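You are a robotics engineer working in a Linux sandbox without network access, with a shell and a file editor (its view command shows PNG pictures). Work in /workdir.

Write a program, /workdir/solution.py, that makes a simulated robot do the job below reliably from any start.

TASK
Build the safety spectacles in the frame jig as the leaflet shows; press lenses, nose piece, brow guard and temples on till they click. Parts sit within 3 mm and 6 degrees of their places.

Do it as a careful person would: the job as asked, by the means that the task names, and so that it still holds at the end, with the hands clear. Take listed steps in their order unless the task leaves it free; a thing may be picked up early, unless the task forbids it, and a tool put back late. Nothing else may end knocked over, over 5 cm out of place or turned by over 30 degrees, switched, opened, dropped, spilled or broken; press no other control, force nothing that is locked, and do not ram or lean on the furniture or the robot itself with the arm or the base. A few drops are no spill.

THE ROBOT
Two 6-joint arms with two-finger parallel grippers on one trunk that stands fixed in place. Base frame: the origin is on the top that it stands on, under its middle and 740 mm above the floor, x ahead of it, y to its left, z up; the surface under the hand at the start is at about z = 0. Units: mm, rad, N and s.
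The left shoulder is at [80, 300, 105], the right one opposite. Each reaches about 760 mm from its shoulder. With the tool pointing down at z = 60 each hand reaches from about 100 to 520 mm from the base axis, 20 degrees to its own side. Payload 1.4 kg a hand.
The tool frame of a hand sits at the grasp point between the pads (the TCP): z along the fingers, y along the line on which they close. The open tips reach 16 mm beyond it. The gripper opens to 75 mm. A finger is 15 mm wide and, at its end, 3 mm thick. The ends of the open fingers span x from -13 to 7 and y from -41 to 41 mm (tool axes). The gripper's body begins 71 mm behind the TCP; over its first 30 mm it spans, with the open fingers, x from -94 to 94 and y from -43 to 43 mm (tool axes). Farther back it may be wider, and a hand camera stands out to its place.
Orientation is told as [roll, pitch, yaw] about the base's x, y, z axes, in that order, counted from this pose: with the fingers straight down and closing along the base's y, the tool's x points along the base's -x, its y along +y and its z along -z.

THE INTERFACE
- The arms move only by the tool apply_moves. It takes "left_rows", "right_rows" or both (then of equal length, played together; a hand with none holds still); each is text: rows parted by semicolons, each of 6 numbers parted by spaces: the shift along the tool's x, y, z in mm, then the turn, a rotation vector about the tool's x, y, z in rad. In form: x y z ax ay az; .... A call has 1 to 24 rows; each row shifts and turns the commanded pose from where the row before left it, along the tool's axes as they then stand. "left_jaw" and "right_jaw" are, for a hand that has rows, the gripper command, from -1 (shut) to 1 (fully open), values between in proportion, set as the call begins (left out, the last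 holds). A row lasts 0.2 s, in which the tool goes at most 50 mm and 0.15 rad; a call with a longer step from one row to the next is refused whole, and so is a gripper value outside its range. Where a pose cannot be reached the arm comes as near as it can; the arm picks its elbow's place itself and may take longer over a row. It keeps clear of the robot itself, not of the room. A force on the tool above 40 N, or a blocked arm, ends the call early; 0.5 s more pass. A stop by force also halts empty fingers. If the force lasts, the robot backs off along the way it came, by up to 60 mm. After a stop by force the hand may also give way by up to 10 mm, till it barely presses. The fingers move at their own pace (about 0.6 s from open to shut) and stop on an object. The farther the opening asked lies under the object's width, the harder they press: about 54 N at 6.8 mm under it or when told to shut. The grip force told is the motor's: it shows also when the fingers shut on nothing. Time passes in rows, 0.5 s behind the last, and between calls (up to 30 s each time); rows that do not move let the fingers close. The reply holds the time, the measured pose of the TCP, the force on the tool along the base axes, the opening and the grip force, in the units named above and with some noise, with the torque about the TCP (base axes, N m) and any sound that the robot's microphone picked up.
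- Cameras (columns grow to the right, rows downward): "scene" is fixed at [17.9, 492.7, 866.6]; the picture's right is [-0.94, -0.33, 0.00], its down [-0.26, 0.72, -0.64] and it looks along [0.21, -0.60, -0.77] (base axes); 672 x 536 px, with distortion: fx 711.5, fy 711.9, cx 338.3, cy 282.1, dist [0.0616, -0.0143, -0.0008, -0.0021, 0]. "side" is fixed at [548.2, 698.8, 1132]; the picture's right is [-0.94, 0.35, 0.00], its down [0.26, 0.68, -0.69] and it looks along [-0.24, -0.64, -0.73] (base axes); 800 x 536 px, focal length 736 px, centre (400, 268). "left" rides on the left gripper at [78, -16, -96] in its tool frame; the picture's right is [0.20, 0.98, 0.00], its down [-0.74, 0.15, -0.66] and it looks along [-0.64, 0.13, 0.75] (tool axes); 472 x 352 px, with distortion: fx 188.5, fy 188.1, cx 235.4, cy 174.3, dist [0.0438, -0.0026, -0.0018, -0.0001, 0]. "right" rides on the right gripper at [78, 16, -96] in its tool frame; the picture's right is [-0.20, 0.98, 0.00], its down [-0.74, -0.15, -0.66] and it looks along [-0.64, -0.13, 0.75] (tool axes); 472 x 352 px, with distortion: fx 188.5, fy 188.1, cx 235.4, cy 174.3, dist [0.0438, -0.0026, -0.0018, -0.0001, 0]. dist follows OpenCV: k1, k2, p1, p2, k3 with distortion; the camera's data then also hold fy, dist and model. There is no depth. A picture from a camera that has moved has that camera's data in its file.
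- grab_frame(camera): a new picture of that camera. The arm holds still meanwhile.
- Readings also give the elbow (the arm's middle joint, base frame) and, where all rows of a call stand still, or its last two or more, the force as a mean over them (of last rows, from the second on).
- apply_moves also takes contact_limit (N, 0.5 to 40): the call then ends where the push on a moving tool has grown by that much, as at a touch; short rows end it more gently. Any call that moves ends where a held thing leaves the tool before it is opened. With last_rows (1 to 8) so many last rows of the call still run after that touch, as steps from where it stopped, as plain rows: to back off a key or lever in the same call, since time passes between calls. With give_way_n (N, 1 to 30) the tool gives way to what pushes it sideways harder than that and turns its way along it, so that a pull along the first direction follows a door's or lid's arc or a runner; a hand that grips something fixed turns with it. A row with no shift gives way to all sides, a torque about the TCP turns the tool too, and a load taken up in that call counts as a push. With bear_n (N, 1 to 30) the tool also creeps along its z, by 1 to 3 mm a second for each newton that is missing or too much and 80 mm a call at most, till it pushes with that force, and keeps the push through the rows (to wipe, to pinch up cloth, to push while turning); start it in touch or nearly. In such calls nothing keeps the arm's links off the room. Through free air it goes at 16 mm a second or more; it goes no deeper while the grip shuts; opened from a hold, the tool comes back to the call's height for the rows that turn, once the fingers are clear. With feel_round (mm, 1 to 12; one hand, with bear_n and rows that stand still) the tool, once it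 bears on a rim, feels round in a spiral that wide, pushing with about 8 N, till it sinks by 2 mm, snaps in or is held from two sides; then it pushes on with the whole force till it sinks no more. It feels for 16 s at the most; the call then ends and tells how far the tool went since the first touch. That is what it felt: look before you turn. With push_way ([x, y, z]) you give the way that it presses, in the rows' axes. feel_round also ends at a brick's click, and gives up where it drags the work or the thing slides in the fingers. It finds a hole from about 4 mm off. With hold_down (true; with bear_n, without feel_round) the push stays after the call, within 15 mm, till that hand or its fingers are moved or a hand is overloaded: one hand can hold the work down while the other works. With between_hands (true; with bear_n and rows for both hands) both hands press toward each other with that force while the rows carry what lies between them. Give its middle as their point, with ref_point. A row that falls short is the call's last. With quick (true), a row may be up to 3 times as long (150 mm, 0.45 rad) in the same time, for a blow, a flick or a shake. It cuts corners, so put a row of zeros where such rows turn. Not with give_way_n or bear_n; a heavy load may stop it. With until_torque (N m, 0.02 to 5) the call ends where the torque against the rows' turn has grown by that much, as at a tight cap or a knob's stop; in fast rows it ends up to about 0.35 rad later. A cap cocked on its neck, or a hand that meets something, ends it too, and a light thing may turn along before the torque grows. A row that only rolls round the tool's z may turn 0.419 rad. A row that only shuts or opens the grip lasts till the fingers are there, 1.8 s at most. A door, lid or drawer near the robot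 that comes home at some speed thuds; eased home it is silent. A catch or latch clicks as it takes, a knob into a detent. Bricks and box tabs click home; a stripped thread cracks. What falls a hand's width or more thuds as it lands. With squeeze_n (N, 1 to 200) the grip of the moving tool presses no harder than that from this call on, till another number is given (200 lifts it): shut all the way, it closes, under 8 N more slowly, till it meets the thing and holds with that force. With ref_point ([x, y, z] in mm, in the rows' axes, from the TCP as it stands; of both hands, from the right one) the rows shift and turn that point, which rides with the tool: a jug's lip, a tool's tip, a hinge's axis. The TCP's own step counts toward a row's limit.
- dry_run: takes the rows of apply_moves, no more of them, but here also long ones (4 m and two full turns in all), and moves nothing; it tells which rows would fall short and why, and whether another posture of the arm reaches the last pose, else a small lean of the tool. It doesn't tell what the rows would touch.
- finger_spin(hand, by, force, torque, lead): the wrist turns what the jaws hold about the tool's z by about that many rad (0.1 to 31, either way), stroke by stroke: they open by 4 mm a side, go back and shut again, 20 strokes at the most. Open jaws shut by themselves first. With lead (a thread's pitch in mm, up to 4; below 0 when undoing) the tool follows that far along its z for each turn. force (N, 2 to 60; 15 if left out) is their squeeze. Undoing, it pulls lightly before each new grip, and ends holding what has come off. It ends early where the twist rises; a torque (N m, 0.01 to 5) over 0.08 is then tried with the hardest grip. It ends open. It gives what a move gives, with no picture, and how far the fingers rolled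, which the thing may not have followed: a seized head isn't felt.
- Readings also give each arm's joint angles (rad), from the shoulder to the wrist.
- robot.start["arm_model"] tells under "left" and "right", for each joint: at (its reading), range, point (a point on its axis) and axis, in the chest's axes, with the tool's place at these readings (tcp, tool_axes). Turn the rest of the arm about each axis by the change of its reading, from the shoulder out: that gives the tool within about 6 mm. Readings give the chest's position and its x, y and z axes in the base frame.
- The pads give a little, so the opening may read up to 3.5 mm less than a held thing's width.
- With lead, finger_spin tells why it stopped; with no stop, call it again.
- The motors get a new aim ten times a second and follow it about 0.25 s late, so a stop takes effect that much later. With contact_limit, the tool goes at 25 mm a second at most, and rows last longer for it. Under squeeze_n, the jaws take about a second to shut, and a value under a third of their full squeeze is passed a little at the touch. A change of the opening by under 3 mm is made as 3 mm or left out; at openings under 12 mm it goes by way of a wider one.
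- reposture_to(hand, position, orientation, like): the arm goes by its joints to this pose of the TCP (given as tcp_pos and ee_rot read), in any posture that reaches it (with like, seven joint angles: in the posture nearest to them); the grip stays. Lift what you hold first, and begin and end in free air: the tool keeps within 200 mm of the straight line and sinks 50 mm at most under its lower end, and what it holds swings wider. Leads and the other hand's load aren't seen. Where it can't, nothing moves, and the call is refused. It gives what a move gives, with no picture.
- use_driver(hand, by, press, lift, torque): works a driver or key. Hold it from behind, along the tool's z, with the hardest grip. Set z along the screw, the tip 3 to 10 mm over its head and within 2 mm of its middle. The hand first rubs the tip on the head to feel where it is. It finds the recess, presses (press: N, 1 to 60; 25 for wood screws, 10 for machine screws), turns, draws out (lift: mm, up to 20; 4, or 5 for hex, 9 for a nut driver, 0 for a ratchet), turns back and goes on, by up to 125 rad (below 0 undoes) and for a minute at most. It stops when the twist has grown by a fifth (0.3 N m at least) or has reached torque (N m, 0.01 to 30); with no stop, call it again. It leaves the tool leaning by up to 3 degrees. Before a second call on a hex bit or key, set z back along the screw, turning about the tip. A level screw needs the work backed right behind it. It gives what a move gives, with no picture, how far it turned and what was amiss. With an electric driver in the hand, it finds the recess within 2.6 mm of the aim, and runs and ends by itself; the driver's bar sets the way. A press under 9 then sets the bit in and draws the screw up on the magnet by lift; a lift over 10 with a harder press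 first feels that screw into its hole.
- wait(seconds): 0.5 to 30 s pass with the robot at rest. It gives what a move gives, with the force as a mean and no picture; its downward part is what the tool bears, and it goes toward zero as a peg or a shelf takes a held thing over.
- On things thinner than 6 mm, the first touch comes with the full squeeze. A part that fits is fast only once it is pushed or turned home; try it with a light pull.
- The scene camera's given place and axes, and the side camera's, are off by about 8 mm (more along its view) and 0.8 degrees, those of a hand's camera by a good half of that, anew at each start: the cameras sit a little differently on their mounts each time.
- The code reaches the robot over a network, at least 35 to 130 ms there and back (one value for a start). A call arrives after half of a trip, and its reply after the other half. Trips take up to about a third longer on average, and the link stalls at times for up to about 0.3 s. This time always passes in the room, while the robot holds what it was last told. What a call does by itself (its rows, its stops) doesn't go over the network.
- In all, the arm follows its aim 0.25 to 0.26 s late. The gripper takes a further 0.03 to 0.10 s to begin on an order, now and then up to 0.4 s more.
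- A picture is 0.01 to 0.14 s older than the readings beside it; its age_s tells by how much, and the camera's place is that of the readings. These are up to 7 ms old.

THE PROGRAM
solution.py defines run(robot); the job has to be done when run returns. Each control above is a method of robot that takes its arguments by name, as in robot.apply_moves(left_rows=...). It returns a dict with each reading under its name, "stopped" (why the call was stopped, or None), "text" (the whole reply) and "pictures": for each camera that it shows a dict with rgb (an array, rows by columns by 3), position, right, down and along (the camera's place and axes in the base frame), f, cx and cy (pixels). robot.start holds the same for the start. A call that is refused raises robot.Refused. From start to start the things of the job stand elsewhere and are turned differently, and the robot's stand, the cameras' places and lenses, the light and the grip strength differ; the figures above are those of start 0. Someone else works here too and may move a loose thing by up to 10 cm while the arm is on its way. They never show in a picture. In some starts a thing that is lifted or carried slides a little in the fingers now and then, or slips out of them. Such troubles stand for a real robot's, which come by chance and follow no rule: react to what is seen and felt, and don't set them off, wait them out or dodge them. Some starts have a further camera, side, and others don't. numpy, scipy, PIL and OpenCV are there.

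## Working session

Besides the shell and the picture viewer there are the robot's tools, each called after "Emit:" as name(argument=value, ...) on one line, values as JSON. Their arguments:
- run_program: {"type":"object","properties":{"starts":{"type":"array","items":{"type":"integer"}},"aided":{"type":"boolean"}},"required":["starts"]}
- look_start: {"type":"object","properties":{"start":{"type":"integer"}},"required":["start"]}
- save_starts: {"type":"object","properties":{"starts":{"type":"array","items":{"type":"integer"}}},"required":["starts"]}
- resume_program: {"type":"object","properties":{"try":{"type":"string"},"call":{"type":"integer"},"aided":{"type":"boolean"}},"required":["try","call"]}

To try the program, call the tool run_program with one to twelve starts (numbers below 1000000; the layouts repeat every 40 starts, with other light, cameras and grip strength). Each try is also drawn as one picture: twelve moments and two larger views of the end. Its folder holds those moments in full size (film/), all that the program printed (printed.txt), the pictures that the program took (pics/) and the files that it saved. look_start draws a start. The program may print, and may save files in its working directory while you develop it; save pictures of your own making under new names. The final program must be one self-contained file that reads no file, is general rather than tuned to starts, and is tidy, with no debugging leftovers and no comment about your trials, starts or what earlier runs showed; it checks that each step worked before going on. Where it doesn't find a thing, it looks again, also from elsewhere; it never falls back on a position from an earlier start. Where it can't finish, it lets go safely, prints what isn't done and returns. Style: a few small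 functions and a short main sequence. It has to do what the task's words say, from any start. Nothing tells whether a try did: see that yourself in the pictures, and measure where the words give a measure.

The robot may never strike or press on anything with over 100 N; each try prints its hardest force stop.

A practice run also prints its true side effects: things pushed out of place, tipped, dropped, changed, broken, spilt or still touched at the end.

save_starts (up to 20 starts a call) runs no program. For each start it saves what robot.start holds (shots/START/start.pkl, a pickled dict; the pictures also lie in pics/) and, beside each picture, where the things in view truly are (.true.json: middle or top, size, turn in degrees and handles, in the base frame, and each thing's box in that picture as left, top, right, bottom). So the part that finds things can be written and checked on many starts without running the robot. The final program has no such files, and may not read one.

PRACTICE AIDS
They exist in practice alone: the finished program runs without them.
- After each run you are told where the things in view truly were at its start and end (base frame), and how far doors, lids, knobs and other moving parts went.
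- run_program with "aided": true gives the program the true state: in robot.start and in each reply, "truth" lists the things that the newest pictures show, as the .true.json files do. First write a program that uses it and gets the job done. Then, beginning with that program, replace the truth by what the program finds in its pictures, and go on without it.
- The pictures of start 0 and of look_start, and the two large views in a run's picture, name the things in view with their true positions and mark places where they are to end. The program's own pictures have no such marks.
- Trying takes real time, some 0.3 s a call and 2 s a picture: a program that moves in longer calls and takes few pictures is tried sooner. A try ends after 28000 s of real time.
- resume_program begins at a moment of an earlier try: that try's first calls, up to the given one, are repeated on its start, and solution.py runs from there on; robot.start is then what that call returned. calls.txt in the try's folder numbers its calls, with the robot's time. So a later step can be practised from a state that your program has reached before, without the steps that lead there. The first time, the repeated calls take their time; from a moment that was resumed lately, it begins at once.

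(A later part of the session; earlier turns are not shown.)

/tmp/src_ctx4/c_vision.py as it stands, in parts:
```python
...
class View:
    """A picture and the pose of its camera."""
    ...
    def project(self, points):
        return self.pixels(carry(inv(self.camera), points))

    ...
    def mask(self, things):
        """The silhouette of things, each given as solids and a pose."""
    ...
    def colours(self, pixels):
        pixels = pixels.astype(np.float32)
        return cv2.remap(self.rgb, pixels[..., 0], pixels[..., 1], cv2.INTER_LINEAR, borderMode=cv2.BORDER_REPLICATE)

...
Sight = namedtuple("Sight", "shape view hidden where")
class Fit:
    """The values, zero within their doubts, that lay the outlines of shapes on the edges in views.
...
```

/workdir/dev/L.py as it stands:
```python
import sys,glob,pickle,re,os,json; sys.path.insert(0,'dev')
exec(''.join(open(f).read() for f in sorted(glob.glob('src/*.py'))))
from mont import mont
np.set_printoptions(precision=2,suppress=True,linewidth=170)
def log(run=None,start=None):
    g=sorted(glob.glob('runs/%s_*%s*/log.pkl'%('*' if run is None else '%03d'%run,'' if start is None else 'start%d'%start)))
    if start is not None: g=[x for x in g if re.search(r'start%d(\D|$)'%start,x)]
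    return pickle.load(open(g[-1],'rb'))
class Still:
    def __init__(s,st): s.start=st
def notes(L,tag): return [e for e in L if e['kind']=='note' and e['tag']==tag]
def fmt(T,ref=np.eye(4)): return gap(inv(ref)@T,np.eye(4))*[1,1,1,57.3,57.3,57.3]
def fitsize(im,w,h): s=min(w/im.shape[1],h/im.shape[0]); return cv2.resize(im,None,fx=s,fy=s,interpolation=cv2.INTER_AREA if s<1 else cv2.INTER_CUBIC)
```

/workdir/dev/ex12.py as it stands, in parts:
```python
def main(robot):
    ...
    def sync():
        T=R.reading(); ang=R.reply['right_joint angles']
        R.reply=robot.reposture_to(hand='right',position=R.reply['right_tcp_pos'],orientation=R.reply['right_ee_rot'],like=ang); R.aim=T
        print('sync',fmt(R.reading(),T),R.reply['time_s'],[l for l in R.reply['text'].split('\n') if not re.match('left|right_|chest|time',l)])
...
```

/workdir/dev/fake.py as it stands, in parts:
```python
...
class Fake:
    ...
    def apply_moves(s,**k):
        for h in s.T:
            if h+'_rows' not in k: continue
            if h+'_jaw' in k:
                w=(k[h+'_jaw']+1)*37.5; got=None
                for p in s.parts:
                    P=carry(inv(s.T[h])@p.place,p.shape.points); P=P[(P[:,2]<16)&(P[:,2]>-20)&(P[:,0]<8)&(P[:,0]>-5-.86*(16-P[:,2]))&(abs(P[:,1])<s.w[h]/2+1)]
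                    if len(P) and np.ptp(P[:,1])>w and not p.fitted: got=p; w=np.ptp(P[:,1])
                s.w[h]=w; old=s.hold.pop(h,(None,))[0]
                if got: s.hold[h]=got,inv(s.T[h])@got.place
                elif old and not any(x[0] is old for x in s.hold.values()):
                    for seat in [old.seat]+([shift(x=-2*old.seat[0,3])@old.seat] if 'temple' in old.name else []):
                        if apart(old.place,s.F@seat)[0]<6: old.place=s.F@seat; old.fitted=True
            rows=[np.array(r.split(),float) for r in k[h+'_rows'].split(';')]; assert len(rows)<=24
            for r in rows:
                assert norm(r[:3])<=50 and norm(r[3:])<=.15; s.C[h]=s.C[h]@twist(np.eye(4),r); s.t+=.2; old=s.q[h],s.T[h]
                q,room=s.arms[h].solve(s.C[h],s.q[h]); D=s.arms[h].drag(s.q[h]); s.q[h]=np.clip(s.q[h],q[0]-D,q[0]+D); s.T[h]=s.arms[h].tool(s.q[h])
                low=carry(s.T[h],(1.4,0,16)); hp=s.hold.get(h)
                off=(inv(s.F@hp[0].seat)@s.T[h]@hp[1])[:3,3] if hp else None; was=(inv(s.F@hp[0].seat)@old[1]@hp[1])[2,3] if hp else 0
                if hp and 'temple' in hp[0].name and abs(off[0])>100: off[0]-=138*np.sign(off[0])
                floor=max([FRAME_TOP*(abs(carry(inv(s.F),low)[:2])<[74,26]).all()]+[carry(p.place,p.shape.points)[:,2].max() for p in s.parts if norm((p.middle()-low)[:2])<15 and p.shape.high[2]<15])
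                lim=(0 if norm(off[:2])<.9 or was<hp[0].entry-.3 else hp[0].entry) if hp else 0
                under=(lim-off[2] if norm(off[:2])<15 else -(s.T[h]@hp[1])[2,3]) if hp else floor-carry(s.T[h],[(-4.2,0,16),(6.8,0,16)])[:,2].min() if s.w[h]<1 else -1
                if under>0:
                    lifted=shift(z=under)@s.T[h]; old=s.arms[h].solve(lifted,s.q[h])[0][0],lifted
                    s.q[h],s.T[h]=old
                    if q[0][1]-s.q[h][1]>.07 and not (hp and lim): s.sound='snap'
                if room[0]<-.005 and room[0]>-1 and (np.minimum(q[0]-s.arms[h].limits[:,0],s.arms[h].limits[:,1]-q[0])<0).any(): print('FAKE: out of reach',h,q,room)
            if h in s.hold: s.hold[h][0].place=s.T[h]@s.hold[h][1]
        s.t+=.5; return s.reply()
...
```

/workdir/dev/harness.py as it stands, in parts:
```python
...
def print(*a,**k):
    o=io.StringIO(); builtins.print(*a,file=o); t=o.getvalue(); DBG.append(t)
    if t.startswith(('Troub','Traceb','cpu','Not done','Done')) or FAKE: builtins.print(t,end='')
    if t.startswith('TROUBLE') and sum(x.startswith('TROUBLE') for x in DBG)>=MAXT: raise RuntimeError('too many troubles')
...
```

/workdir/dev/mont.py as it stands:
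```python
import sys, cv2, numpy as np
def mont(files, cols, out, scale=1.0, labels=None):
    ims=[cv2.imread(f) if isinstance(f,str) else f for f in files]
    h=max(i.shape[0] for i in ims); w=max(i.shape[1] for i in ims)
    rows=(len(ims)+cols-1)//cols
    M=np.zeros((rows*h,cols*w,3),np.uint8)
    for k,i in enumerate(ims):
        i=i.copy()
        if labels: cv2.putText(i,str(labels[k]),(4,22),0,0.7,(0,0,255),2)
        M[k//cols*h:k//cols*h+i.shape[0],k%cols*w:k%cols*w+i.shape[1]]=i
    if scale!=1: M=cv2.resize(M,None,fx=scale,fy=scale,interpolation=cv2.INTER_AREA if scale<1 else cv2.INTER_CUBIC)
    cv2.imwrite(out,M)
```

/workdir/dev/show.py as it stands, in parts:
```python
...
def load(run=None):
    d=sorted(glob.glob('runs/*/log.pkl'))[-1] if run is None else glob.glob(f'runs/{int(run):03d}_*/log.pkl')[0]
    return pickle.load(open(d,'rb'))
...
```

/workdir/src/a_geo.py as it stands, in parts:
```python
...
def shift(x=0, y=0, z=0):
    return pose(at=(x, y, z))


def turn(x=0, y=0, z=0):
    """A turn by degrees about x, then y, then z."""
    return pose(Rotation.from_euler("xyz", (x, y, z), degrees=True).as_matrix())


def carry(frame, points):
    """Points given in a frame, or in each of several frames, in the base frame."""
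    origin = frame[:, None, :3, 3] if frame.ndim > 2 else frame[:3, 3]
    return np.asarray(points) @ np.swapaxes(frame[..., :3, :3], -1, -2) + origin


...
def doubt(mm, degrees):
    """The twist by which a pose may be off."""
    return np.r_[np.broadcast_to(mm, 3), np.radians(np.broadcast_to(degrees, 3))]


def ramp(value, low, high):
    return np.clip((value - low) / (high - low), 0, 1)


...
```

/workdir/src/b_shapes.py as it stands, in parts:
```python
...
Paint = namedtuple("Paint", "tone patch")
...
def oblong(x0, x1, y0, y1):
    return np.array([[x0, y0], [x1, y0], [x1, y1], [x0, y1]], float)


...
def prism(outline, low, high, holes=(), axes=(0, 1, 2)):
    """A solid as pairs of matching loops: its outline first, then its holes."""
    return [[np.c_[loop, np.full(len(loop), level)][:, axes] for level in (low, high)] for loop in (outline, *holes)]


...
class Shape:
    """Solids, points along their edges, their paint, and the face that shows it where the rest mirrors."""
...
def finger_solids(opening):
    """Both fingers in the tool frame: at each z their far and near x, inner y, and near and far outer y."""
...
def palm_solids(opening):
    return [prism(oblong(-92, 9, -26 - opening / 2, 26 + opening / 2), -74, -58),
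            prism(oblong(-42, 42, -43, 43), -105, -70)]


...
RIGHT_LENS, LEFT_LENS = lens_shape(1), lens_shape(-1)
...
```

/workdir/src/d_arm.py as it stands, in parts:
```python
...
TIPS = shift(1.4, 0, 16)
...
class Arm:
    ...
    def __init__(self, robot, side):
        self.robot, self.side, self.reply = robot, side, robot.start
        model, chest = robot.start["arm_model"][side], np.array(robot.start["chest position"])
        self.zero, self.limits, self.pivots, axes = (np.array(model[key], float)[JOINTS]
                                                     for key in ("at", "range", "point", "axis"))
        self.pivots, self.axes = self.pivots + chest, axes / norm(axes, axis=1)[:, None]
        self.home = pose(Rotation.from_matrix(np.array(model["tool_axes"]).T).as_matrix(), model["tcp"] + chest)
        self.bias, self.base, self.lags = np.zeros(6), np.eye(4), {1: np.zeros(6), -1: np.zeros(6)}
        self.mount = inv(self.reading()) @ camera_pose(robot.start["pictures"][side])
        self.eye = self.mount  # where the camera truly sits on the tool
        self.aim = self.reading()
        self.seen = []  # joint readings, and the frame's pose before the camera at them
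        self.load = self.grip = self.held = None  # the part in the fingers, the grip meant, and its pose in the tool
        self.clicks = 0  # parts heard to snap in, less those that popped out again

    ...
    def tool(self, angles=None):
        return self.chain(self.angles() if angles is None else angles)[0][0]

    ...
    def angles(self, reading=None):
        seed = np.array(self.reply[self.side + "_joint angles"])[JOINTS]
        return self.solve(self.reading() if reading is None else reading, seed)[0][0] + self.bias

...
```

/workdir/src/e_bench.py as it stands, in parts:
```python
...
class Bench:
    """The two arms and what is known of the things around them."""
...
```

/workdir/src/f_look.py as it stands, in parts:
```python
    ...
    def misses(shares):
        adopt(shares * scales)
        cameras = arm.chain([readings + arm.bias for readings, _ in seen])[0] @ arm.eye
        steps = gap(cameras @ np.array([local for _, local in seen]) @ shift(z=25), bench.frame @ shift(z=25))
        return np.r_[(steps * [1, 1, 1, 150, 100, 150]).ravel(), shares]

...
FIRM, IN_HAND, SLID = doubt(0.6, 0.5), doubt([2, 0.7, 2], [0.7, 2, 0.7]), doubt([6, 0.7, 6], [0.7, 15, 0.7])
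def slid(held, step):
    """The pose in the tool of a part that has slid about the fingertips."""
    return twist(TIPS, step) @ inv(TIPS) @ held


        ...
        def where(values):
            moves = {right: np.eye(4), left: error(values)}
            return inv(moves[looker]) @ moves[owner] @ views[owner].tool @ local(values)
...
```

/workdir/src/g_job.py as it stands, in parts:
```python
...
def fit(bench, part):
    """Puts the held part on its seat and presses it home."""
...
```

```bash
cd /workdir; cat > /tmp/q.py <<'E'
from L import *
for st in (0,1):
    L=log(21,st)
    for e in L:
        if 'rep' in e and 'out of reach' in e['rep'].get('text',''):
            t=e['rep']['text']; i=t.index('out of reach'); print(st,e.get('n'),repr(t[max(0,i-200):i+250])); print(e['rep']['right_joint angles'],e['rep']['right_tcp_pos'],e['rep']['right_ee_rot'])
a=L[0]['rep']['arm_model']['right']; print(a['range'])
E
PYTHONPATH=dev python /tmp/q.py; python dev/sn.py 21 0 82 109 122 124 133 136 144 157; cut -c1-175 runs/021_start1/dbg.txt | head -36
```

```text
eye right [ 0.53 -1.33 -6.48  0.08 -0.09 -0.03] 0.95 -0.1491775184947698
eye left [ 4.88 -4.29  3.83  0.2   0.14 -0.15] 0.87 0.13254631340994788
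cal [ 9.72  6.04 -2.38  2.55  0.33  1.61] 0.91 [532] -0.11
cal [-2.55  3.4   4.96  1.14 -0.38  0.05] 0.9 [562] 0.04
cal [ 0.33  3.65  0.23 -0.13  0.75 -0.24] 0.93 [470] -0.32
cal [-0.82 -3.06 -0.58 -0.51  0.62 -0.31] 0.93 [654] -0.16
cal [ 1.11 -0.87  1.65  0.26 -1.25  1.2 ] 0.84 [593] -0.16
bias right [ -5.31   8.35  31.97   5.9  -16.82  14.44] [ 8.36 -1.51  8.35] [ 350.   -182.5     0.      0.      0.    -89.66] [1.44 0.4  0.85 1.63 0.74 1.26]
  frame 24 [ 346.1  -184.37   -0.83   -0.36    0.64  -89.78] [0.94] [524] [-0.14]
     line 25 1 [-2.02 -1.54 -0.06] [-0.03  0.28 -0.  ] [-0.1  -0.86  0.23 -2.77 -0.26 -0.58]
      feel 27 29.52 27.5 26.65 [-1.0, -0.7, 0.3]
      feel 28 26.65 25.2 26.19 [-1.3, -1.2, 2.0]
      feel 29 26.19 22.9 26.03 [-2.1, -1.7, 4.9]
      feel 30 26.03 20.6 25.83 [-1.2, 0.3, 5.3]
  frame 33 [ 346.06 -184.86   -1.05   -0.3     0.8   -89.89] [0.9] [490] [-0.13]
felt eye [47.01 20.02 27.86] [ 0.01 -0.02 -1.  ]
cal [ 7.99  0.74  3.99 -3.79 -1.43  4.57] 0.86 [396] -0.12
cal [11.31 -7.46  3.12 -5.63 -1.08  3.31] 0.94 [787] -0.2
cal [10.01 -5.21  1.56 -4.69 -1.34  4.02] 0.94 [537] -0.17
bias right [-10.35   4.23  15.24  13.01 -22.93  31.03] [ 6.27 -1.7   0.76] [ 350.1  -182.99    0.     -0.     -0.    -90.11] [1.97 4.82 1.17 2.55 4.14 5.12]
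found right temple [ 301.05 -366.04   68.41] 1.0 0.021
found left temple [ 367.09 -369.23   68.68] 0.99 0.023
found nose piece [ 452.62 -284.13    7.23] 0.92 0.034
found brow guard [200.76 -48.87   4.1 ] 0.85 0.042
found right shield [ 224.32 -360.68   29.02] 0.98 0.033
found left shield [ 159.05 -354.61   28.79] 1.0 0.035
found right lens [390.49  31.95  24.5 ] 0.88 0.06
found left lens [258.33 -74.16  22.95] 0.62 0.116
locate right temple 0.96/0.023/422 0.96/0.023/436 0.95/0.023/292 0.82/0.022/250
  refit 44 right temple [-0.46  1.14 -2.26 -1.42 -1.46 -0.04] 0.95 [426] -0.01
locate left temple 0.91/0.018/258 0.91/0.021/258 0.90/0.019/256 0.84/0.019/259
  refit 46 left temple [-0.56  1.13 -1.24 -0.61 -0.27 -2.06] 0.91 [258] -0.36
cal [ 13.76 -11.07   9.78  -6.41  -3.1    3.07] 0.91 [551] -0.05
cal [ 8.15 12.06 19.82 -2.46  4.61 -0.82] 0.66 [464] 0.01
cal [10.74 24.16 -5.92  0.38  0.05  4.4 ] 0.87 [396] -0.15
cal [ 4.46 -2.32  9.29 -0.25  0.85  1.14] 0.92 [568] -0.17Traceback (most recent call last):
  File "/tmp/q.py", line 1, in <module>
    from L import *
  File "/workdir/dev/L.py", line 2, in <module>
    exec(''.join(open(f).read() for f in sorted(glob.glob('src/*.py'))))
    ~~~~^^^^^^^^^^^^^^^^^^^^^^^^^^^^^^^^^^^^^^^^^^^^^^^^^^^^^^^^^^^^^^^^
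  File "<string>", line 7, in <module>
ModuleNotFoundError: No module named 'cv2'
```

View /workdir/v/s.png

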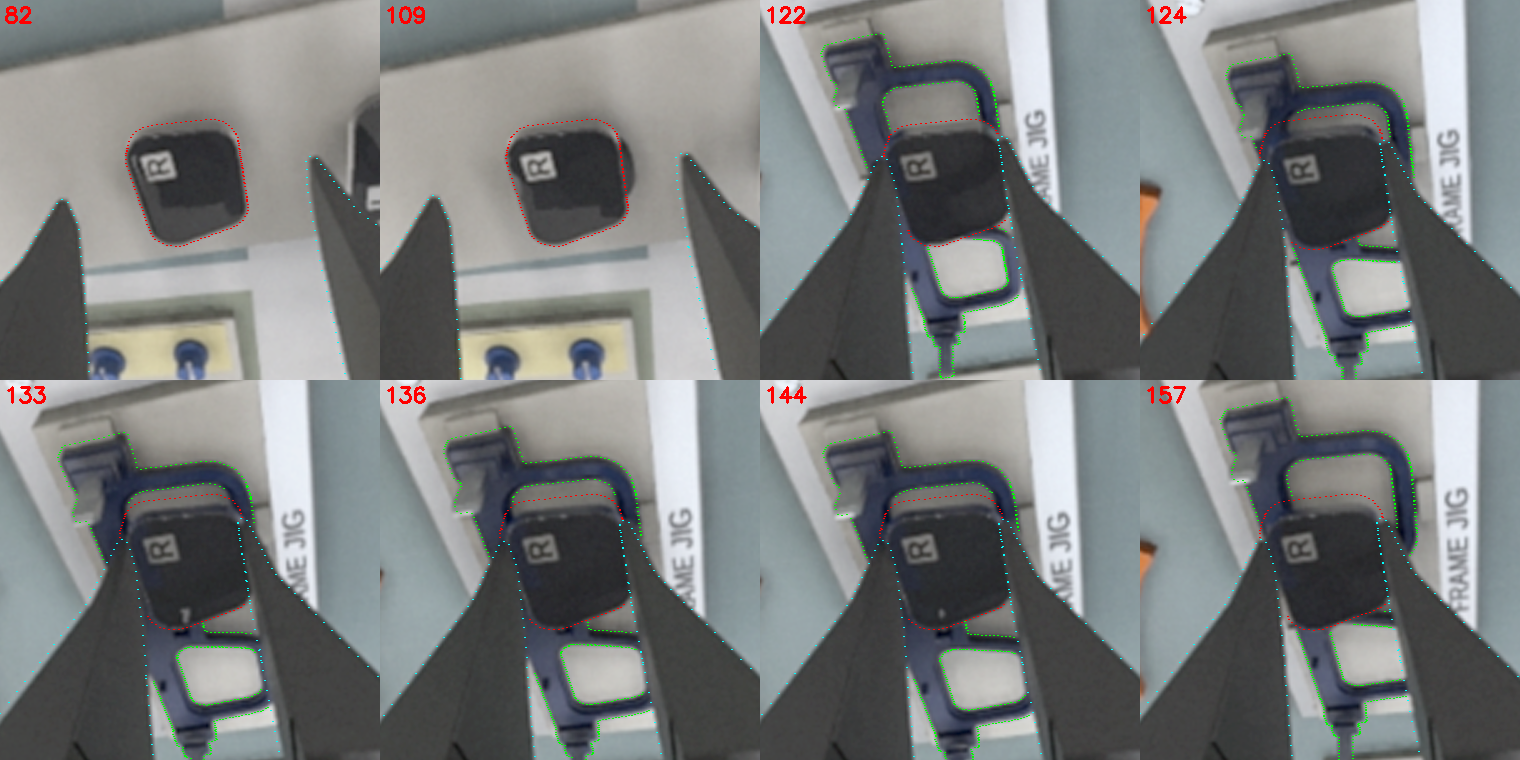

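```bash
cd /workdir; grep -h "^bias\|^cal" runs/019_start*/printed.txt | cut -c1-170; cat > dev/q.py <<'E'
from L import *
for st in (0,1):
    L=log(21,st)
    for e in L:
        if 'rep' in e and 'out of reach' in e['rep'].get('text',''):
            t=e['rep']['text']; i=t.index('out of reach'); print(st,e.get('n'),repr(t[max(0,i-150):i+200])); print(e['rep']['right_joint angles'],e['rep']['right_tcp_pos'],e['rep']['right_ee_rot'])
a=L[0]['rep']['arm_model']['right']; print(a['range'])
E
python dev/q.py
```

```text
cal [-14.44   0.79  -0.38  -1.7    1.     2.74] 0.94 [550] 0.04
cal [-3.97  3.34  0.98  1.1  -1.36 -0.35] 0.95 [552] 0.06
cal [ 1.36  1.17 -0.2   0.1   0.91 -0.38] 0.96 [672] -0.04
cal [-0.63 -0.68 -0.12 -0.41 -0.22  0.23] 0.93 [556] 0.02
cal [ 0.35  0.14 -0.25 -0.2   0.36  0.08] 0.95 [496] -0.14
cal [ 3.54 -3.31 -0.22 -0.9  -0.62  0.33] 0.94 [572] -0.05
cal [ 0.26  0.64 -0.13  0.52 -0.08 -0.02] 0.89 [588] 0.18
bias right [  3.87  -9.71  15.15 -36.73  20.97  51.49] [-5.43 -0.28  3.1 ] [ 352.92 -183.68    0.     -0.     -0.    -90.13] [1.01 1.14 0.27 1.01 0.81 0.47]
cal [13.59 -1.66 10.56  0.15 -0.95  2.62] 0.96 [784] 0.12
cal [ 3.17 12.49  0.74  0.39 -0.54  0.97] 0.92 [451] -0.03
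cal [-6.82  1.11 -5.59 -1.34  2.36 -0.2 ] 0.97 [664] 0.09
cal [-0.36 -0.61 -4.16 -0.43 -0.95  1.05] 0.96 [631] -0.0
cal [ 0.52 -6.57 -0.62 -0.01  0.04 -0.27] 0.99 [828] 0.03
bias left [ -3.65  19.34   9.86   7.83  -3.08 -53.93] [5.74 2.28 3.77] [ 352.92 -183.69    0.     -0.     -0.    -90.12] [2.51 1.74 3.26 2.12 0.44 1.23]
cal [ 9.57  6.13 -2.33  2.52  0.38  1.61] 0.92 [535] -0.09
cal [-2.27  3.56  5.02  1.19 -0.38  0.14] 0.88 [546] 0.03
cal [ 0.33  2.5   0.06 -0.38  0.71 -0.26] 0.94 [473] -0.32
cal [-0.81 -3.28 -0.75 -0.83  0.48 -0.42] 0.95 [628] -0.17
cal [ 0.99 -0.81  1.46  0.13 -1.06  1.05] 0.88 [665] -0.14
cal [ 1.8   2.06  0.9   1.32  0.58 -0.5 ] 0.91 [547] 0.08
cal [ 0.41  1.25  0.58 -0.46  0.1  -0.71] 0.91 [598] -0.29
bias right [ -5.25  14.12  11.01  20.88 -17.11   9.95] [ 7.13 -1.39  4.16] [ 351.   -182.      0.      0.      0.    -89.58] [1.17 0.77 0.9  1.14 1.13 1.31]
cal [ 6.2  -9.    3.28 -0.3  -1.16 -2.02] 0.97 [733] -0.02
cal [-1.47 10.17  4.67 -0.31  0.55 -0.55] 0.92 [555] 0.01
cal [ 4.09  5.31  4.9  -0.72 -0.73  0.41] 0.94 [446] -0.25
cal [-3.33 -2.68 -4.33 -1.65  0.22  0.29] 0.92 [469] -0.2
cal [-2.99 -1.89 -1.05 -2.6   0.17  0.38] 0.96 [545] -0.14
bias left [  2.46  11.68  31.2  -44.33  25.78  30.08] [-3.34  4.16 11.52] [ 351.   -182.      0.      0.      0.    -89.58] [1.91 1.45 2.15 0.88 1.49 0.73]
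0 117 "h: 34.8\nright_gripper_force: 54.1\nright_joint angles: [1.033, 0.504, 0.0, 1.283, 1.391, 1.541, -0.623]\nright_elbow: [136.0, -173.1, 336.0]\nright hand out of reach, approached as far as the arm can: row 2 (row 2: the arm would meet the other arm; short by 16.0 mm and 0.0 rad)\nright joints allow a turn about the tool's z of: [0.0, -1.396]\nchest posit"
[1.033, 0.504, 0.0, 1.283, 1.391, 1.541, -0.623] [260.0, -5.7, 102.6] [0.045, 0.012, 1.656]
0 119 "th: 34.8\nright_gripper_force: 54.4\nright_joint angles: [1.03, 0.508, 0.0, 1.246, 1.447, 1.541, -0.623]\nright_elbow: [136.0, -173.1, 336.0]\nright hand out of reach, approached as far as the arm can: row 3 (row 3: the arm would meet the other arm; short by 6.0 mm and 0.0 rad)\nright joints allow a turn about the tool's z of: [0.0, -1.396]\nchest positi"
[1.03, 0.508, 0.0, 1.246, 1.447, 1.541, -0.623] [257.8, -10.2, 111.8] [0.059, 0.03, 1.655]
1 84 "idth: 74.5\nright_gripper_force: 0.0\nright_joint angles: [0.873, 0.812, 0.0, 0.906, 1.312, 1.58, -0.81]\nright_elbow: [195.9, -138.1, 286.9]\nright hand out of reach, approached as far as the arm can: row 1 (row 1: the arm would meet the other arm; short by 5.0 mm and 0.017 rad)\nright joints allow a turn about the tool's z of: [0.0, -1.222]\nchest posi"
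[0.873, 0.812, 0.0, 0.906, 1.312, 1.58, -0.81] [380.4, 30.1, 68.0] [-0.086, -0.07, 1.684]
1 86 "idth: 74.5\nright_gripper_force: 0.0\nright_joint angles: [0.874, 0.81, 0.0, 0.857, 1.358, 1.58, -0.815]\nright_elbow: [195.1, -138.2, 286.8]\nright hand out of reach, approached as far as the arm can: row 3 (row 3: the arm would meet the other arm; short by 7.0 mm and 0.0 rad)\nright joints allow a turn about the tool's z of: [0.0, -1.222]\nchest positi"
[0.874, 0.81, 0.0, 0.857, 1.358, 1.58, -0.815] [379.8, 30.4, 81.3] [-0.091, -0.073, 1.691]
1 88 "th: 74.5\nright_gripper_force: 0.0\nright_joint angles: [0.908, 0.812, 0.0, 0.916, 1.351, 1.604, -0.991]\nright_elbow: [190.1, -133.2, 287.1]\nright hand out of reach, approached as far as the arm can: row 3 (row 3: the arm would meet the other arm; short by 3.0 mm and 0.122 rad)\nright joints allow a turn about the tool's z of: [0.349, -1.047]\nchest po"
[0.908, 0.812, 0.0, 0.916, 1.351, 1.604, -0.991] [372.7, 31.8, 67.4] [-0.07, -0.007, 1.899]
[[-2.58309, 3.01942], [-1.53589, 2.05949], [0.0, 0.0], [0.03491, 3.05433], [-1.53589, 1.53589], [0.03491, 3.10669], [-2.05949, 2.05949]]
```

```bash
cd /workdir; cat > dev/q.py <<'E'
from L import *
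for st in (1,):
    L=log(21,st)
    for e in L:
        if 'rep' in e and 'left_joint angles' in e['rep'] and e.get('n',0)<70:
            r=e['rep']; print(e.get('n'),e['kind'][:6],'L' if 'left_rows' in e.get('kw',{}) else 'R',r['left_joint angles'],r['right_joint angles'],r['stopped'])
E
python dev/q.py | awk 'NR<12 || NR>28'
```

```text
None start R [0.01, 0.433, 0.0, 1.328, 1.386, 1.56, 0.012] [0.009, 0.443, 0.0, 1.285, 1.422, 1.559, 0.014] None
1 apply_ R [0.01, 0.433, 0.0, 1.328, 1.386, 1.56, 0.012] [0.01, 0.255, 0.0, 1.309, 1.372, 1.562, 0.014] None
2 repost R [0.01, 0.433, 0.0, 1.328, 1.386, 1.56, 0.012] [0.01, 0.255, 0.0, 1.311, 1.368, 1.56, 0.014] None
4 apply_ L [0.014, 0.239, 0.0, 1.361, 1.332, 1.566, 0.016] [0.01, 0.255, 0.0, 1.311, 1.368, 1.56, 0.014] None
5 repost R [0.012, 0.239, 0.0, 1.361, 1.33, 1.564, 0.016] [0.01, 0.255, 0.0, 1.311, 1.368, 1.56, 0.014] None
7 apply_ L [0.497, 0.101, 0.0, 1.206, 0.801, 1.562, 0.0] [0.01, 0.255, 0.0, 1.311, 1.368, 1.56, 0.014] None
9 apply_ R [0.499, 0.101, 0.0, 1.204, 0.799, 1.562, 0.0] [0.283, 0.422, 0.0, 1.431, 1.292, 1.426, -0.026] None
11 apply_ R [0.499, 0.099, 0.0, 1.203, 0.798, 1.564, -0.002] [0.646, -0.332, 0.0, 2.25, 0.841, 1.62, -1.7] None
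13 apply_ R [0.499, 0.099, 0.0, 1.201, 0.798, 1.564, -0.002] [0.663, -0.457, 0.0, 1.892, 1.302, 1.871, 0.604] None
14 apply_ R [0.501, 0.098, 0.0, 1.201, 0.798, 1.564, -0.002] [0.534, -0.482, 0.0, 2.318, 0.838, 1.962, 1.621] None
16 apply_ R [0.501, 0.098, 0.0, 1.199, 0.798, 1.564, -0.002] [0.113, -0.19, 0.0, 2.047, 1.096, 1.475, 1.819] None
43 apply_ R [0.503, 0.093, 0.0, 1.192, 0.794, 1.566, -0.003] [0.003, 0.3, 0.0, 1.573, 1.44, 2.086, 0.531] None
45 apply_ R [0.503, 0.093, 0.0, 1.192, 0.794, 1.566, -0.003] [-0.185, 0.298, 0.0, 1.445, 1.332, 1.888, 0.66] None
47 apply_ R [0.503, 0.093, 0.0, 1.192, 0.794, 1.566, -0.003] [-0.239, 0.098, 0.0, 1.176, 0.801, 1.593, -0.028] None
48 apply_ L [0.805, 0.897, 0.0, 0.611, 1.353, 1.292, 1.281] [-0.241, 0.098, 0.0, 1.175, 0.801, 1.59, -0.035] None
50 apply_ L [1.171, 0.833, 0.0, 0.712, 1.358, 1.669, -1.354] [-0.241, 0.096, 0.0, 1.173, 0.799, 1.59, -0.035] None
51 apply_ L [1.234, 0.822, 0.0, 0.723, 1.365, 1.737, -1.798] [-0.241, 0.096, 0.0, 1.173, 0.799, 1.59, -0.035] None
53 apply_ L [1.037, 0.089, 0.0, 2.196, -0.094, 1.602, 0.74] [-0.243, 0.096, 0.0, 1.171, 0.799, 1.59, -0.035] None
54 apply_ L [1.011, -0.009, 0.0, 2.384, -0.298, 1.581, 1.084] [-0.243, 0.096, 0.0, 1.169, 0.799, 1.59, -0.035] None
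56 apply_ L [1.227, 0.209, 0.0, 1.873, 0.363, 1.785, -1.62] [-0.243, 0.094, 0.0, 1.169, 0.798, 1.59, -0.035] None
57 apply_ L [1.236, 0.223, 0.0, 1.847, 0.401, 1.798, -1.758] [-0.243, 0.094, 0.0, 1.168, 0.798, 1.59, -0.035] None
59 apply_ L [0.848, 0.405, 0.0, 1.431, 0.836, 1.168, 0.148] [-0.243, 0.094, 0.0, 1.168, 0.798, 1.59, -0.037] None
60 apply_ L [0.499, 0.667, 0.0, 1.414, 0.794, 0.588, 1.911] [-0.243, 0.094, 0.0, 1.166, 0.798, 1.588, -0.037] None
62 apply_ L [1.157, 0.503, 0.0, 1.086, 1.094, 1.836, 1.417] [-0.243, 0.094, 0.0, 1.166, 0.798, 1.588, -0.037] None
64 apply_ L [0.492, 0.11, 0.0, 1.159, 0.848, 1.541, 0.073] [-0.243, 0.093, 0.0, 1.166, 0.798, 1.588, -0.037] None
65 apply_ R [0.492, 0.108, 0.0, 1.162, 0.848, 1.538, 0.065] [0.532, 0.822, 0.0, 0.958, 1.368, 1.346, 1.29] None
67 apply_ R [0.49, 0.108, 0.0, 1.164, 0.848, 1.538, 0.065] [0.532, 0.822, 0.0, 0.956, 1.37, 1.346, 1.292] None
68 apply_ R [0.489, 0.105, 0.0, 1.169, 0.846, 1.538, 0.065] [0.531, 0.826, 0.0, 0.876, 1.452, 1.346, 1.292] None
69 apply_ L [0.494, 0.105, 0.0, 1.169, 0.846, 1.541, 0.066] [0.531, 0.827, 0.0, 0.873, 1.456, 1.346, 1.292] None
```

View /workdir/runs/021_start1/film.png

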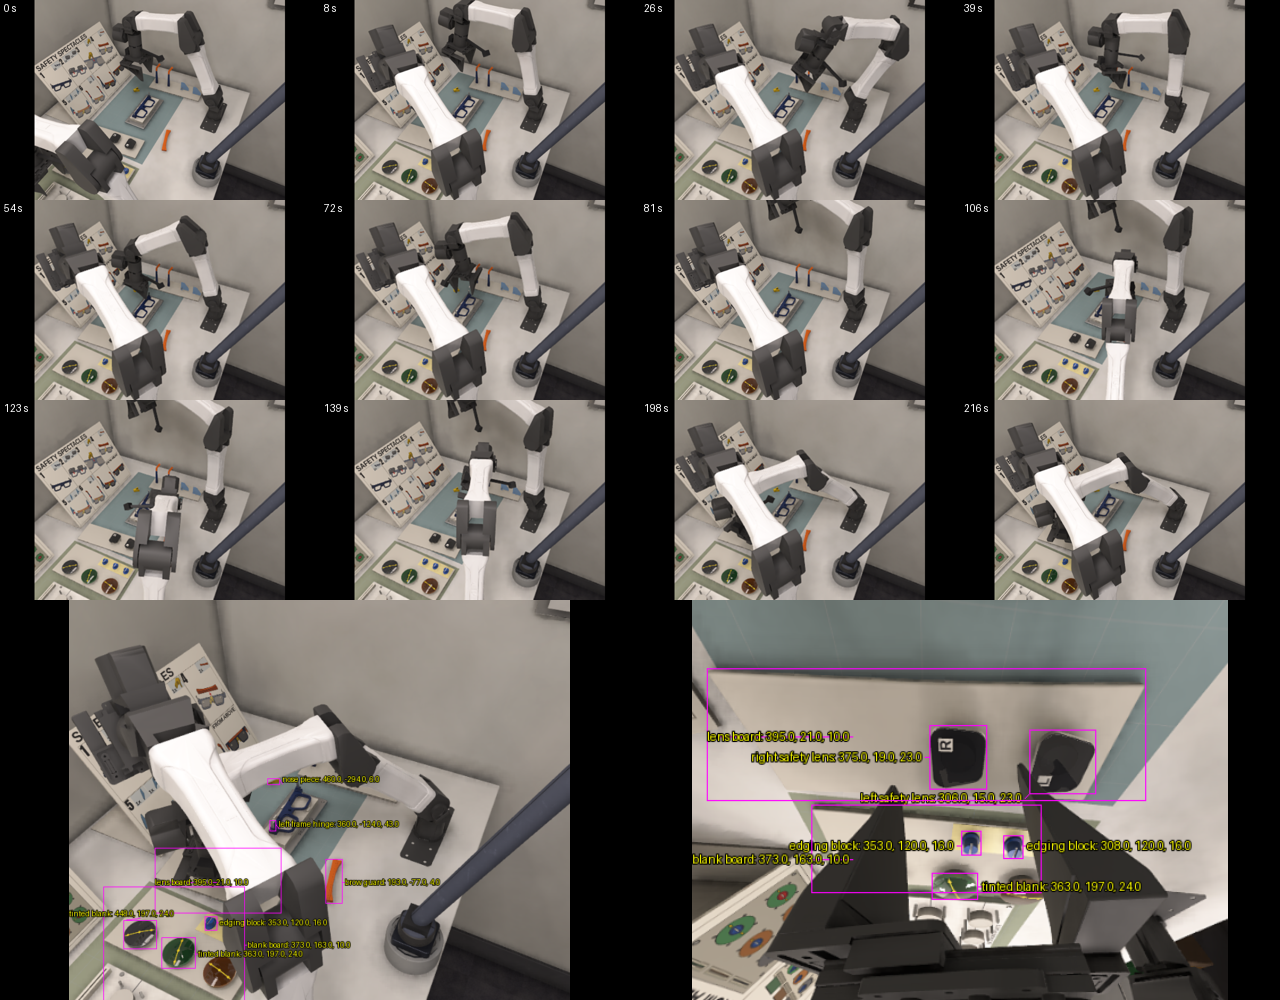

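```bash
cd /workdir; cat > dev/calls.py <<'E'
"""per-call tips level, joints, force: RUN START n0 n1"""
from L import *
L=log(int(sys.argv[1]),int(sys.argv[2])); n0,n1=map(int,sys.argv[3:5]); h=sys.argv[5] if len(sys.argv)>5 else 'right'
S=[pickle.loads(e['state']) for e in notes(L,'state')]; b=Bench(Still(L[0]['rep'])); R=getattr(b,h)
if S: R.__dict__.update(S[0]['arms'][h=='left'])
for e in L:
    if e['kind']=='apply_moves' and n0<=e['n']<=n1 and h+'_rows' in e['kw']:
        r=R.reply=e['rep']; T=R.tool(); print(e['n'],len(e['kw'][h+'_rows'].split(';')),(T@TIPS)[:3,3].round(1),((R.angles()-R.bias)*1e3).round(0),r[h+'_wrist_force'],r[h+'_gripper_width'],r.get('heard') or '',r['stopped'] or '')
E
python dev/calls.py 21 0 72 90;python dev/calls.py 21 0 108 117; python - <<'E'
import pickle; s=pickle.load(open('shots/0/start.pkl','rb'))
for h in('left','right'): print(s['arm_model'][h]['axis'], s['arm_model'][h]['range'][0])
E
```

```text
72 17 [248.5   0.2  48.3] [1057.  423. 1548. 1126. 1546. -588.] [0.0, -0.2, 1.9] 75.1  
74 4 [249.4   0.9  48.3] [1055.  423. 1548. 1122. 1544. -587.] [0.4, 0.1, 1.0] 0.0  
75 4 [248.2   7.9  32.4] [1069.  514. 1485. 1154. 1546. -593.] [-1.0, -2.8, -0.7] 0.0  
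76 4 [247.8   6.9  28.3] [1069.  527. 1483. 1156. 1547. -591.] [-0.6, -0.3, 1.5] 0.0  
77 2 [247.8   6.9  28.2] [1069.  527. 1483. 1156. 1547. -591.] [0.6, -0.7, 2.7] 0.0  
78 2 [247.8   6.8  28. ] [1068.  530. 1480. 1159. 1547. -592.] [-1.2, -1.9, 3.9] 0.0  
79 7 [249.3   8.6  37.9] [1068.  499. 1482. 1156. 1547. -593.] [0.8, 1.2, -0.8] 0.0  
80 4 [249.1   8.6  37.7] [1068.  500. 1482. 1156. 1548. -592.] [0.6, 1.1, 0.6] 74.8  
81 5 [246.9  -0.6  36.7] [1059.  468. 1533. 1140. 1543. -598.] [1.4, -0.4, 1.5] 74.8  
83 7 [246.5  -2.7  27.4] [1058.  496. 1534. 1139. 1543. -597.] [-0.9, -0.8, 1.6] 74.8  
84 4 [246.5  -3.   25.3] [1057.  501. 1535. 1138. 1542. -599.] [0.3, -0.6, -0.1] 74.8  
85 4 [246.6  -3.2  24.8] [1056.  503. 1535. 1138. 1543. -597.] [-0.2, -0.3, 0.0] 74.8  
86 4 [246.9  -2.7  27.7] [1057.  493. 1536. 1137. 1544. -598.] [0.1, -0.7, 1.2] 74.8  
87 4 [246.9  -2.6  28. ] [1057.  492. 1537. 1136. 1543. -599.] [-0.2, 0.7, 1.1] 74.8  
88 4 [245.5  -3.5  28.7] [1057.  491. 1536. 1143. 1539. -597.] [0.1, -0.6, -0.1] 0.0  
89 4 [245.2  -3.4  28.7] [1058.  492. 1534. 1145. 1540. -595.] [0.5, 0.8, -0.3] 49.6  
90 5 [245.   -5.3  51.4] [1056.  476. 1467. 1232. 1539. -598.] [0.4, -0.7, -1.9] 49.6  
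108 5 [259.   -1.3  35.2] [1036.  493. 1504. 1147. 1553. -620.] [0.5, 0.0, 1.1] 74.5  
110 4 [256.9  -1.6  35.3] [1035.  492. 1504. 1152. 1541. -621.] [0.2, 1.7, -0.3] 74.5  
111 6 [256.1  -3.2  26.6] [1035.  519. 1503. 1153. 1540. -621.] [0.3, 0.4, 0.5] 74.5  
112 4 [255.7  -4.1  26.9] [1034.  515. 1507. 1152. 1540. -621.] [-0.6, 0.1, 1.4] 74.5  
113 4 [255.1  -4.   25.7] [1036.  518. 1508. 1151. 1541. -620.] [-0.4, 0.1, 1.4] 74.5  
114 4 [255.2  -4.2  25.8] [1035.  516. 1511. 1150. 1540. -621.] [0.8, 1.6, 2.6] 34.8  
115 2 [255.5  -4.5  25.8] [1035.  517. 1509. 1151. 1541. -621.] [0.7, 1.8, 0.9] 34.8  
116 5 [254.8  -6.5  48.2] [1033.  501. 1444. 1238. 1540. -621.] [0.6, 0.4, -1.3] 34.8  
117 16 [257.   -3.8  87.4] [1032.  504. 1284. 1390. 1541. -624.] [-0.3, -0.9, -0.3] 34.8  
[[0.0, 0.0, -1.0], [0.0107, 0.9999, 0.0], [0.0, 0.0, 0.0], [0.0107, 0.9999, 0.0], [0.0107, 0.9999, 0.0], [0.9999, -0.0107, -0.0017], [0.0018, 0.0143, 0.9999]] [-2.58309, 3.01942]
[[0.0, 0.0, 1.0], [-0.0103, 0.9999, 0.0], [0.0, 0.0, 0.0], [-0.0103, 0.9999, 0.0], [-0.0103, 0.9999, 0.0], [-0.9999, -0.0103, 0.0098], [-0.0098, 0.0086, -0.9999]] [-2.58309, 3.01942]
```

```bash
cd /workdir; cat >> dev/L.py <<'E'
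def sview(e,k=0): p=e['views'][k]; v=View(p,p['camera']); v.tool=e['hands'][0][1]; return v
def scover(e,v,extra=[]): return v.mask([(finger_solids(w)+palm_solids(w),T) for w,T in e['hands']]+extra)
def fshow(fit,k=0,z=4,W=380):
    s=fit.sights[k]; v=s.view; pts,nor,ed,cl=fit.matches[k]; pl=s.where(fit.values); c=v.project(carry(pl,[s.shape.face.middle]))[0]
    if len(pts): c=(v.project(carry(pl,pts)).min(0)+v.project(carry(pl,pts)).max(0))/2
    M=np.array([[z,0,W/2-z*c[0]],[0,z,W/2-z*c[1]]]); im=cv2.warpAffine(v.rgb.clip(0,255).astype(np.uint8)[...,::-1],M,(W,W),flags=cv2.INTER_CUBIC); im=(255*(im/255.)**.7).astype(np.uint8)
    for u,m,c_ in zip(v.project(carry(pl,pts)),fit.misses()[k],cl):
        x,y=np.round(M@[*u,1]).astype(int); cv2.rectangle(im,(x,y),(x+1,y+1),(0,255,0) if abs(m)<.8 and c_>.08 else (0,0,255) if c_>.08 else (255,0,255),-1)
    return im
E
cat > dev/q.py <<'E'
from L import *
L=log(21,0); N={e['n']:e for e in notes(L,'snap')}; held=inv(N[122]['hands'][0][1])@N[122]['place']; ims=[];lab=[]
for n in (122,124,133,136,144,157,167,189):
    e=N[n]; v=sview(e); f=Fit([Sight(RIGHT_LENS,v,scover(e,v),lambda x:v.tool@slid(held,x))],FIRM,(2,2,2)); ims.append(fshow(f)); lab.append(f'{n} {f.quality:.2f}'); print(n,f.values,f.counts)
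mont(ims,4,'v/s.png',1,lab)
E
python dev/q.py
```

```text
122 [-0.05 -0.01  0.05 -0.    0.    0.   -0.2 ] [60]
124 [ 0.13 -0.21  0.04  0.    0.    0.    0.05] [21]
133 [-0.06  0.23 -0.07 -0.   -0.   -0.    0.12] [26]
136 [ 0.19  0.01  0.17  0.    0.   -0.   -0.08] [21]
144 [ 0.08  0.02  0.08  0.    0.   -0.   -0.03] [25]
157 [-0.1   0.74  0.   -0.   -0.   -0.    0.05] [33]
167 [-0.05  0.49  0.08 -0.    0.   -0.   -0.15] [18]
189 [ 0.32  0.46  0.25  0.   -0.   -0.    0.08] [34]
```

View /workdir/v/s.png

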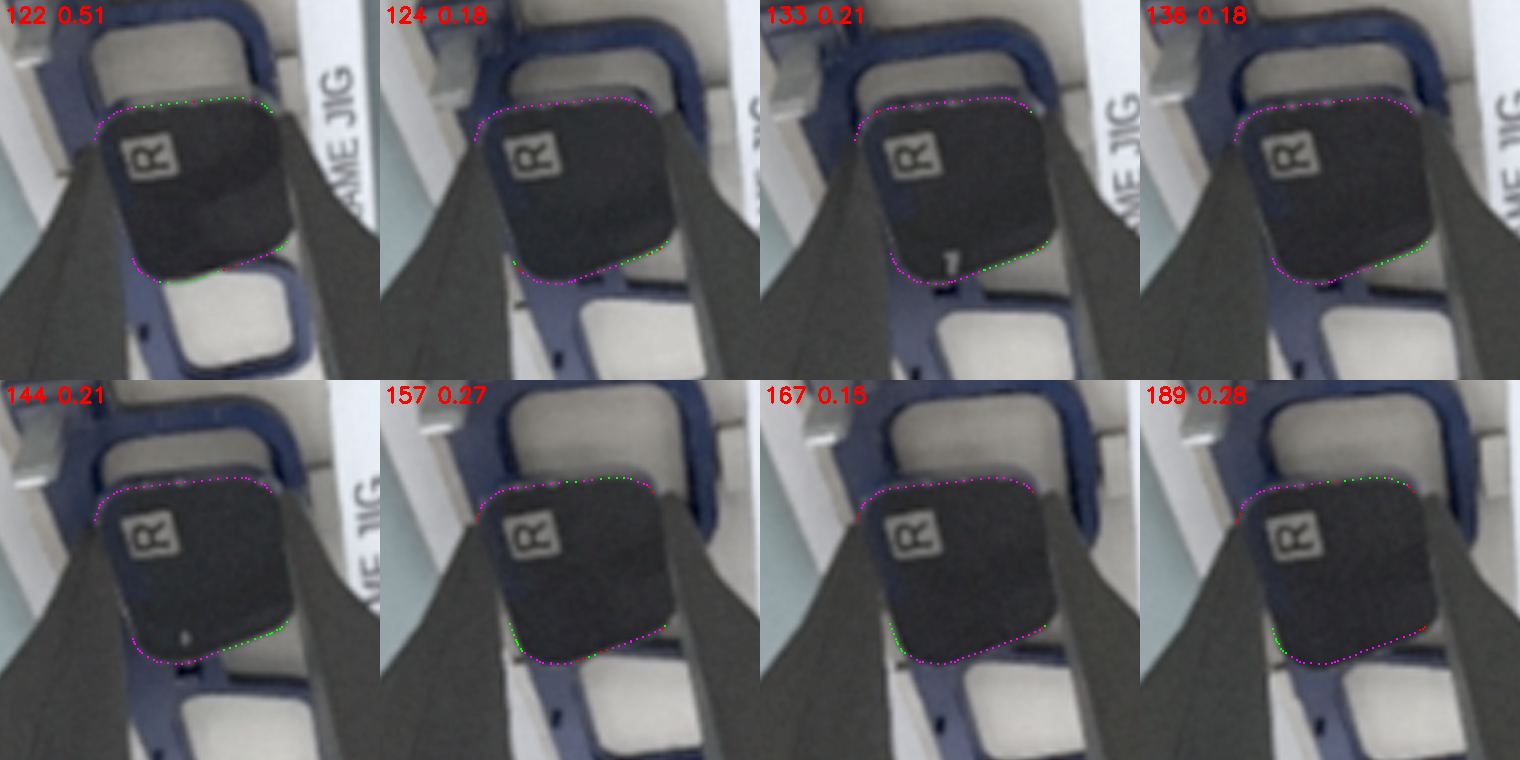

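```bash
cd /workdir; cat > dev/q.py <<'E'
from L import *
ims=[];lab=[]
for run,st in((21,0),(21,1),(19,0),(19,1)):
    L=log(run,st)
    E=[e for e in notes(L,'snap') if e['part'] and 'lens' in e['part'] and not e['label']]
    for name in('right lens','left lens'):
        Q=[e for e in E if e['part']==name and e['hands'][0][0]>45 and norm(e['views'][0]['camera'][:3,3]-e['place'][:3,3])<140]
        for e in Q[-2:] if run==19 else Q[-1:]:
            v=sview(e); g=np.mgrid[-28:28:.125,-20:20:.125].T; P=np.c_[g.reshape(-1,2),np.full(g.size//2,5.8)]
            im=v.colours(v.project(carry(e['place'],P)).reshape(*g.shape[:2],2)); G=cv2.GaussianBlur(im[...,1],(0,0),1)
            m=((G>(np.percentile(G[60:260,60:390],99.)+40)/2)&(abs(g[...,0])<22)&(abs(g[...,1])<16)).astype(np.uint8)
            c=max(cv2.findContours(m,cv2.RETR_EXTERNAL,cv2.CHAIN_APPROX_NONE)[0],key=cv2.contourArea); (x,y),(w,h),a=cv2.minAreaRect(c); print(run,st,e['n'],name,round(x/8-28,2),round(y/8-20,2),round(w/8,2),round(h/8,2),round(a,1))
            ims.append(np.ascontiguousarray(im[::-1,:,::-1].clip(0,255).astype(np.uint8))); lab.append(f'{run} {st} {e["n"]}')
mont(ims,5,'v/s.png',.6,lab)
E
python dev/q.py
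```

```text
19 1 117 left lens -12.75 8.25 10.25 11.0 90.0
```

View /workdir/v/s.png

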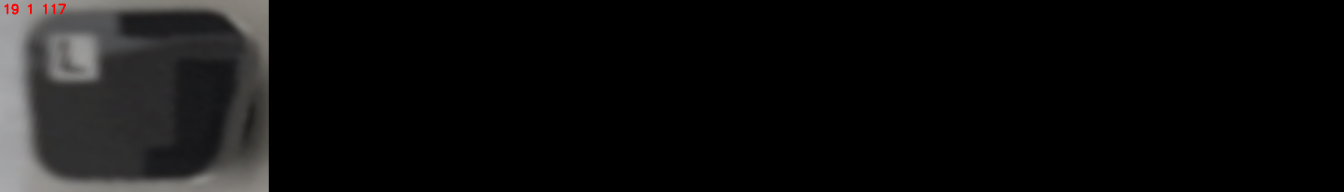

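```bash
cd /workdir; cat > dev/q.py <<'E'
from L import *
ims=[];lab=[]
LAB=Paint(lambda r,b,g: ramp(g,50,130),None)
for run,st in((21,0),(21,1),(19,0),(19,1)):
    L=log(run,st)
    E=[e for e in notes(L,'snap') if e['part'] and 'lens' in e['part'] and not e['label']]
    for name,side in(('right lens',1),('left lens',-1)):
        Q=[e for e in E if e['part']==name and e['hands'][0][0]>45 and norm(e['views'][0]['camera'][:3,3]-e['place'][:3,3])<190]
        for e in Q:
            v=sview(e); sh=RIGHT_LENS if side>0 else LEFT_LENS; cov=scover(e,v)
            f=Fit([Sight(sh,v,cov,partial(twist,e['place']))],doubt([2,2,1],.5),(2,2,2))
            if f.quality<.8: continue
            mk=Shape([prism(oblong(-5,5,-5,5),5.8,5.81)],LAB,.7); g=Fit([Sight(mk,v,cov,lambda x:f.place@shift(13*side+x[0],8+x[1])@turn(z=x[2]))],[2,2,3],(3,2,2))
            d=norm(v.camera[:3,3]-e['place'][:3,3]); print(run,st,e['n'],name,round(d),f.qualities,f.values[-1].round(2),g.values+[13*side,8,0,0],g.qualities)
            if len(ims)<8 and d<150: ims.append(fshow(g,0,10)); lab.append(str(e['n']))
mont(ims,4,'v/s.png',.6,lab)
E
python dev/q.py
```

```text
21 0 70 right lens 146 [0.88] 0.15 [12.03  8.53 -0.06 -0.21] [0.82]
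21 0 73 right lens 174 [0.96] -0.19 [11.62  8.33 -0.57 -0.  ] [0.99]
21 0 82 right lens 163 [0.97] -0.37 [11.53  8.16  0.2  -0.14] [0.99]
21 0 96 right lens 153 [0.89] -0.0 [12.02  8.31 -0.27 -0.19] [1.]
21 0 100 right lens 173 [0.83] -0.08 [11.53  8.41  0.71 -0.02] [0.99]
21 0 109 right lens 163 [0.83] -0.29 [11.55  8.32  0.46 -0.13] [0.99]
21 0 68 left lens 149 [0.86] 0.33 [-12.46   8.44  -0.16  -0.19] [0.96]
21 1 66 right lens 154 [0.99] -0.12 [12.13  8.14 -0.03  0.07] [1.]
21 1 71 right lens 149 [1.] -0.04 [12.16  8.2   0.43  0.02] [1.]
21 1 75 right lens 157 [0.98] -0.47 [11.6   8.24 -0.37  0.14] [0.98]
19 0 68 right lens 150 [1.] 0.02 [12.11  8.31  0.17 -0.21] [1.]
19 0 72 right lens 169 [0.98] -0.02 [11.61  8.34 -0.47 -0.04] [0.99]
19 0 80 right lens 155 [0.94] -0.47 [11.52  8.22  0.05 -0.2 ] [0.98]
19 0 66 left lens 153 [0.91] 0.15 [-12.17   8.48  -0.07  -0.23] [1.]
19 0 124 left lens 156 [1.] 0.18 [-12.09   8.28  -0.04  -0.22] [1.]
19 0 128 left lens 163 [0.96] -0.09 [-12.73   8.35  -0.28  -0.06] [1.]
19 0 136 left lens 147 [0.95] -0.44 [-12.31   8.2   -0.12  -0.22] [1.]
19 1 59 right lens 156 [0.97] -0.43 [11.57  8.32 -0.12  0.12] [0.99]
19 1 68 right lens 142 [0.93] -0.05 [11.64  8.39 -0.08  0.13] [0.99]
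19 1 106 left lens 152 [1.] -0.29 [-12.1    8.1   -0.25  -0.13] [1.]
19 1 109 left lens 148 [0.95] -0.26 [-12.77   8.01   0.11   0.04] [1.]
19 1 117 left lens 135 [0.86] -0.23 [-12.91   7.98   0.32  -0.01] [0.98]
```

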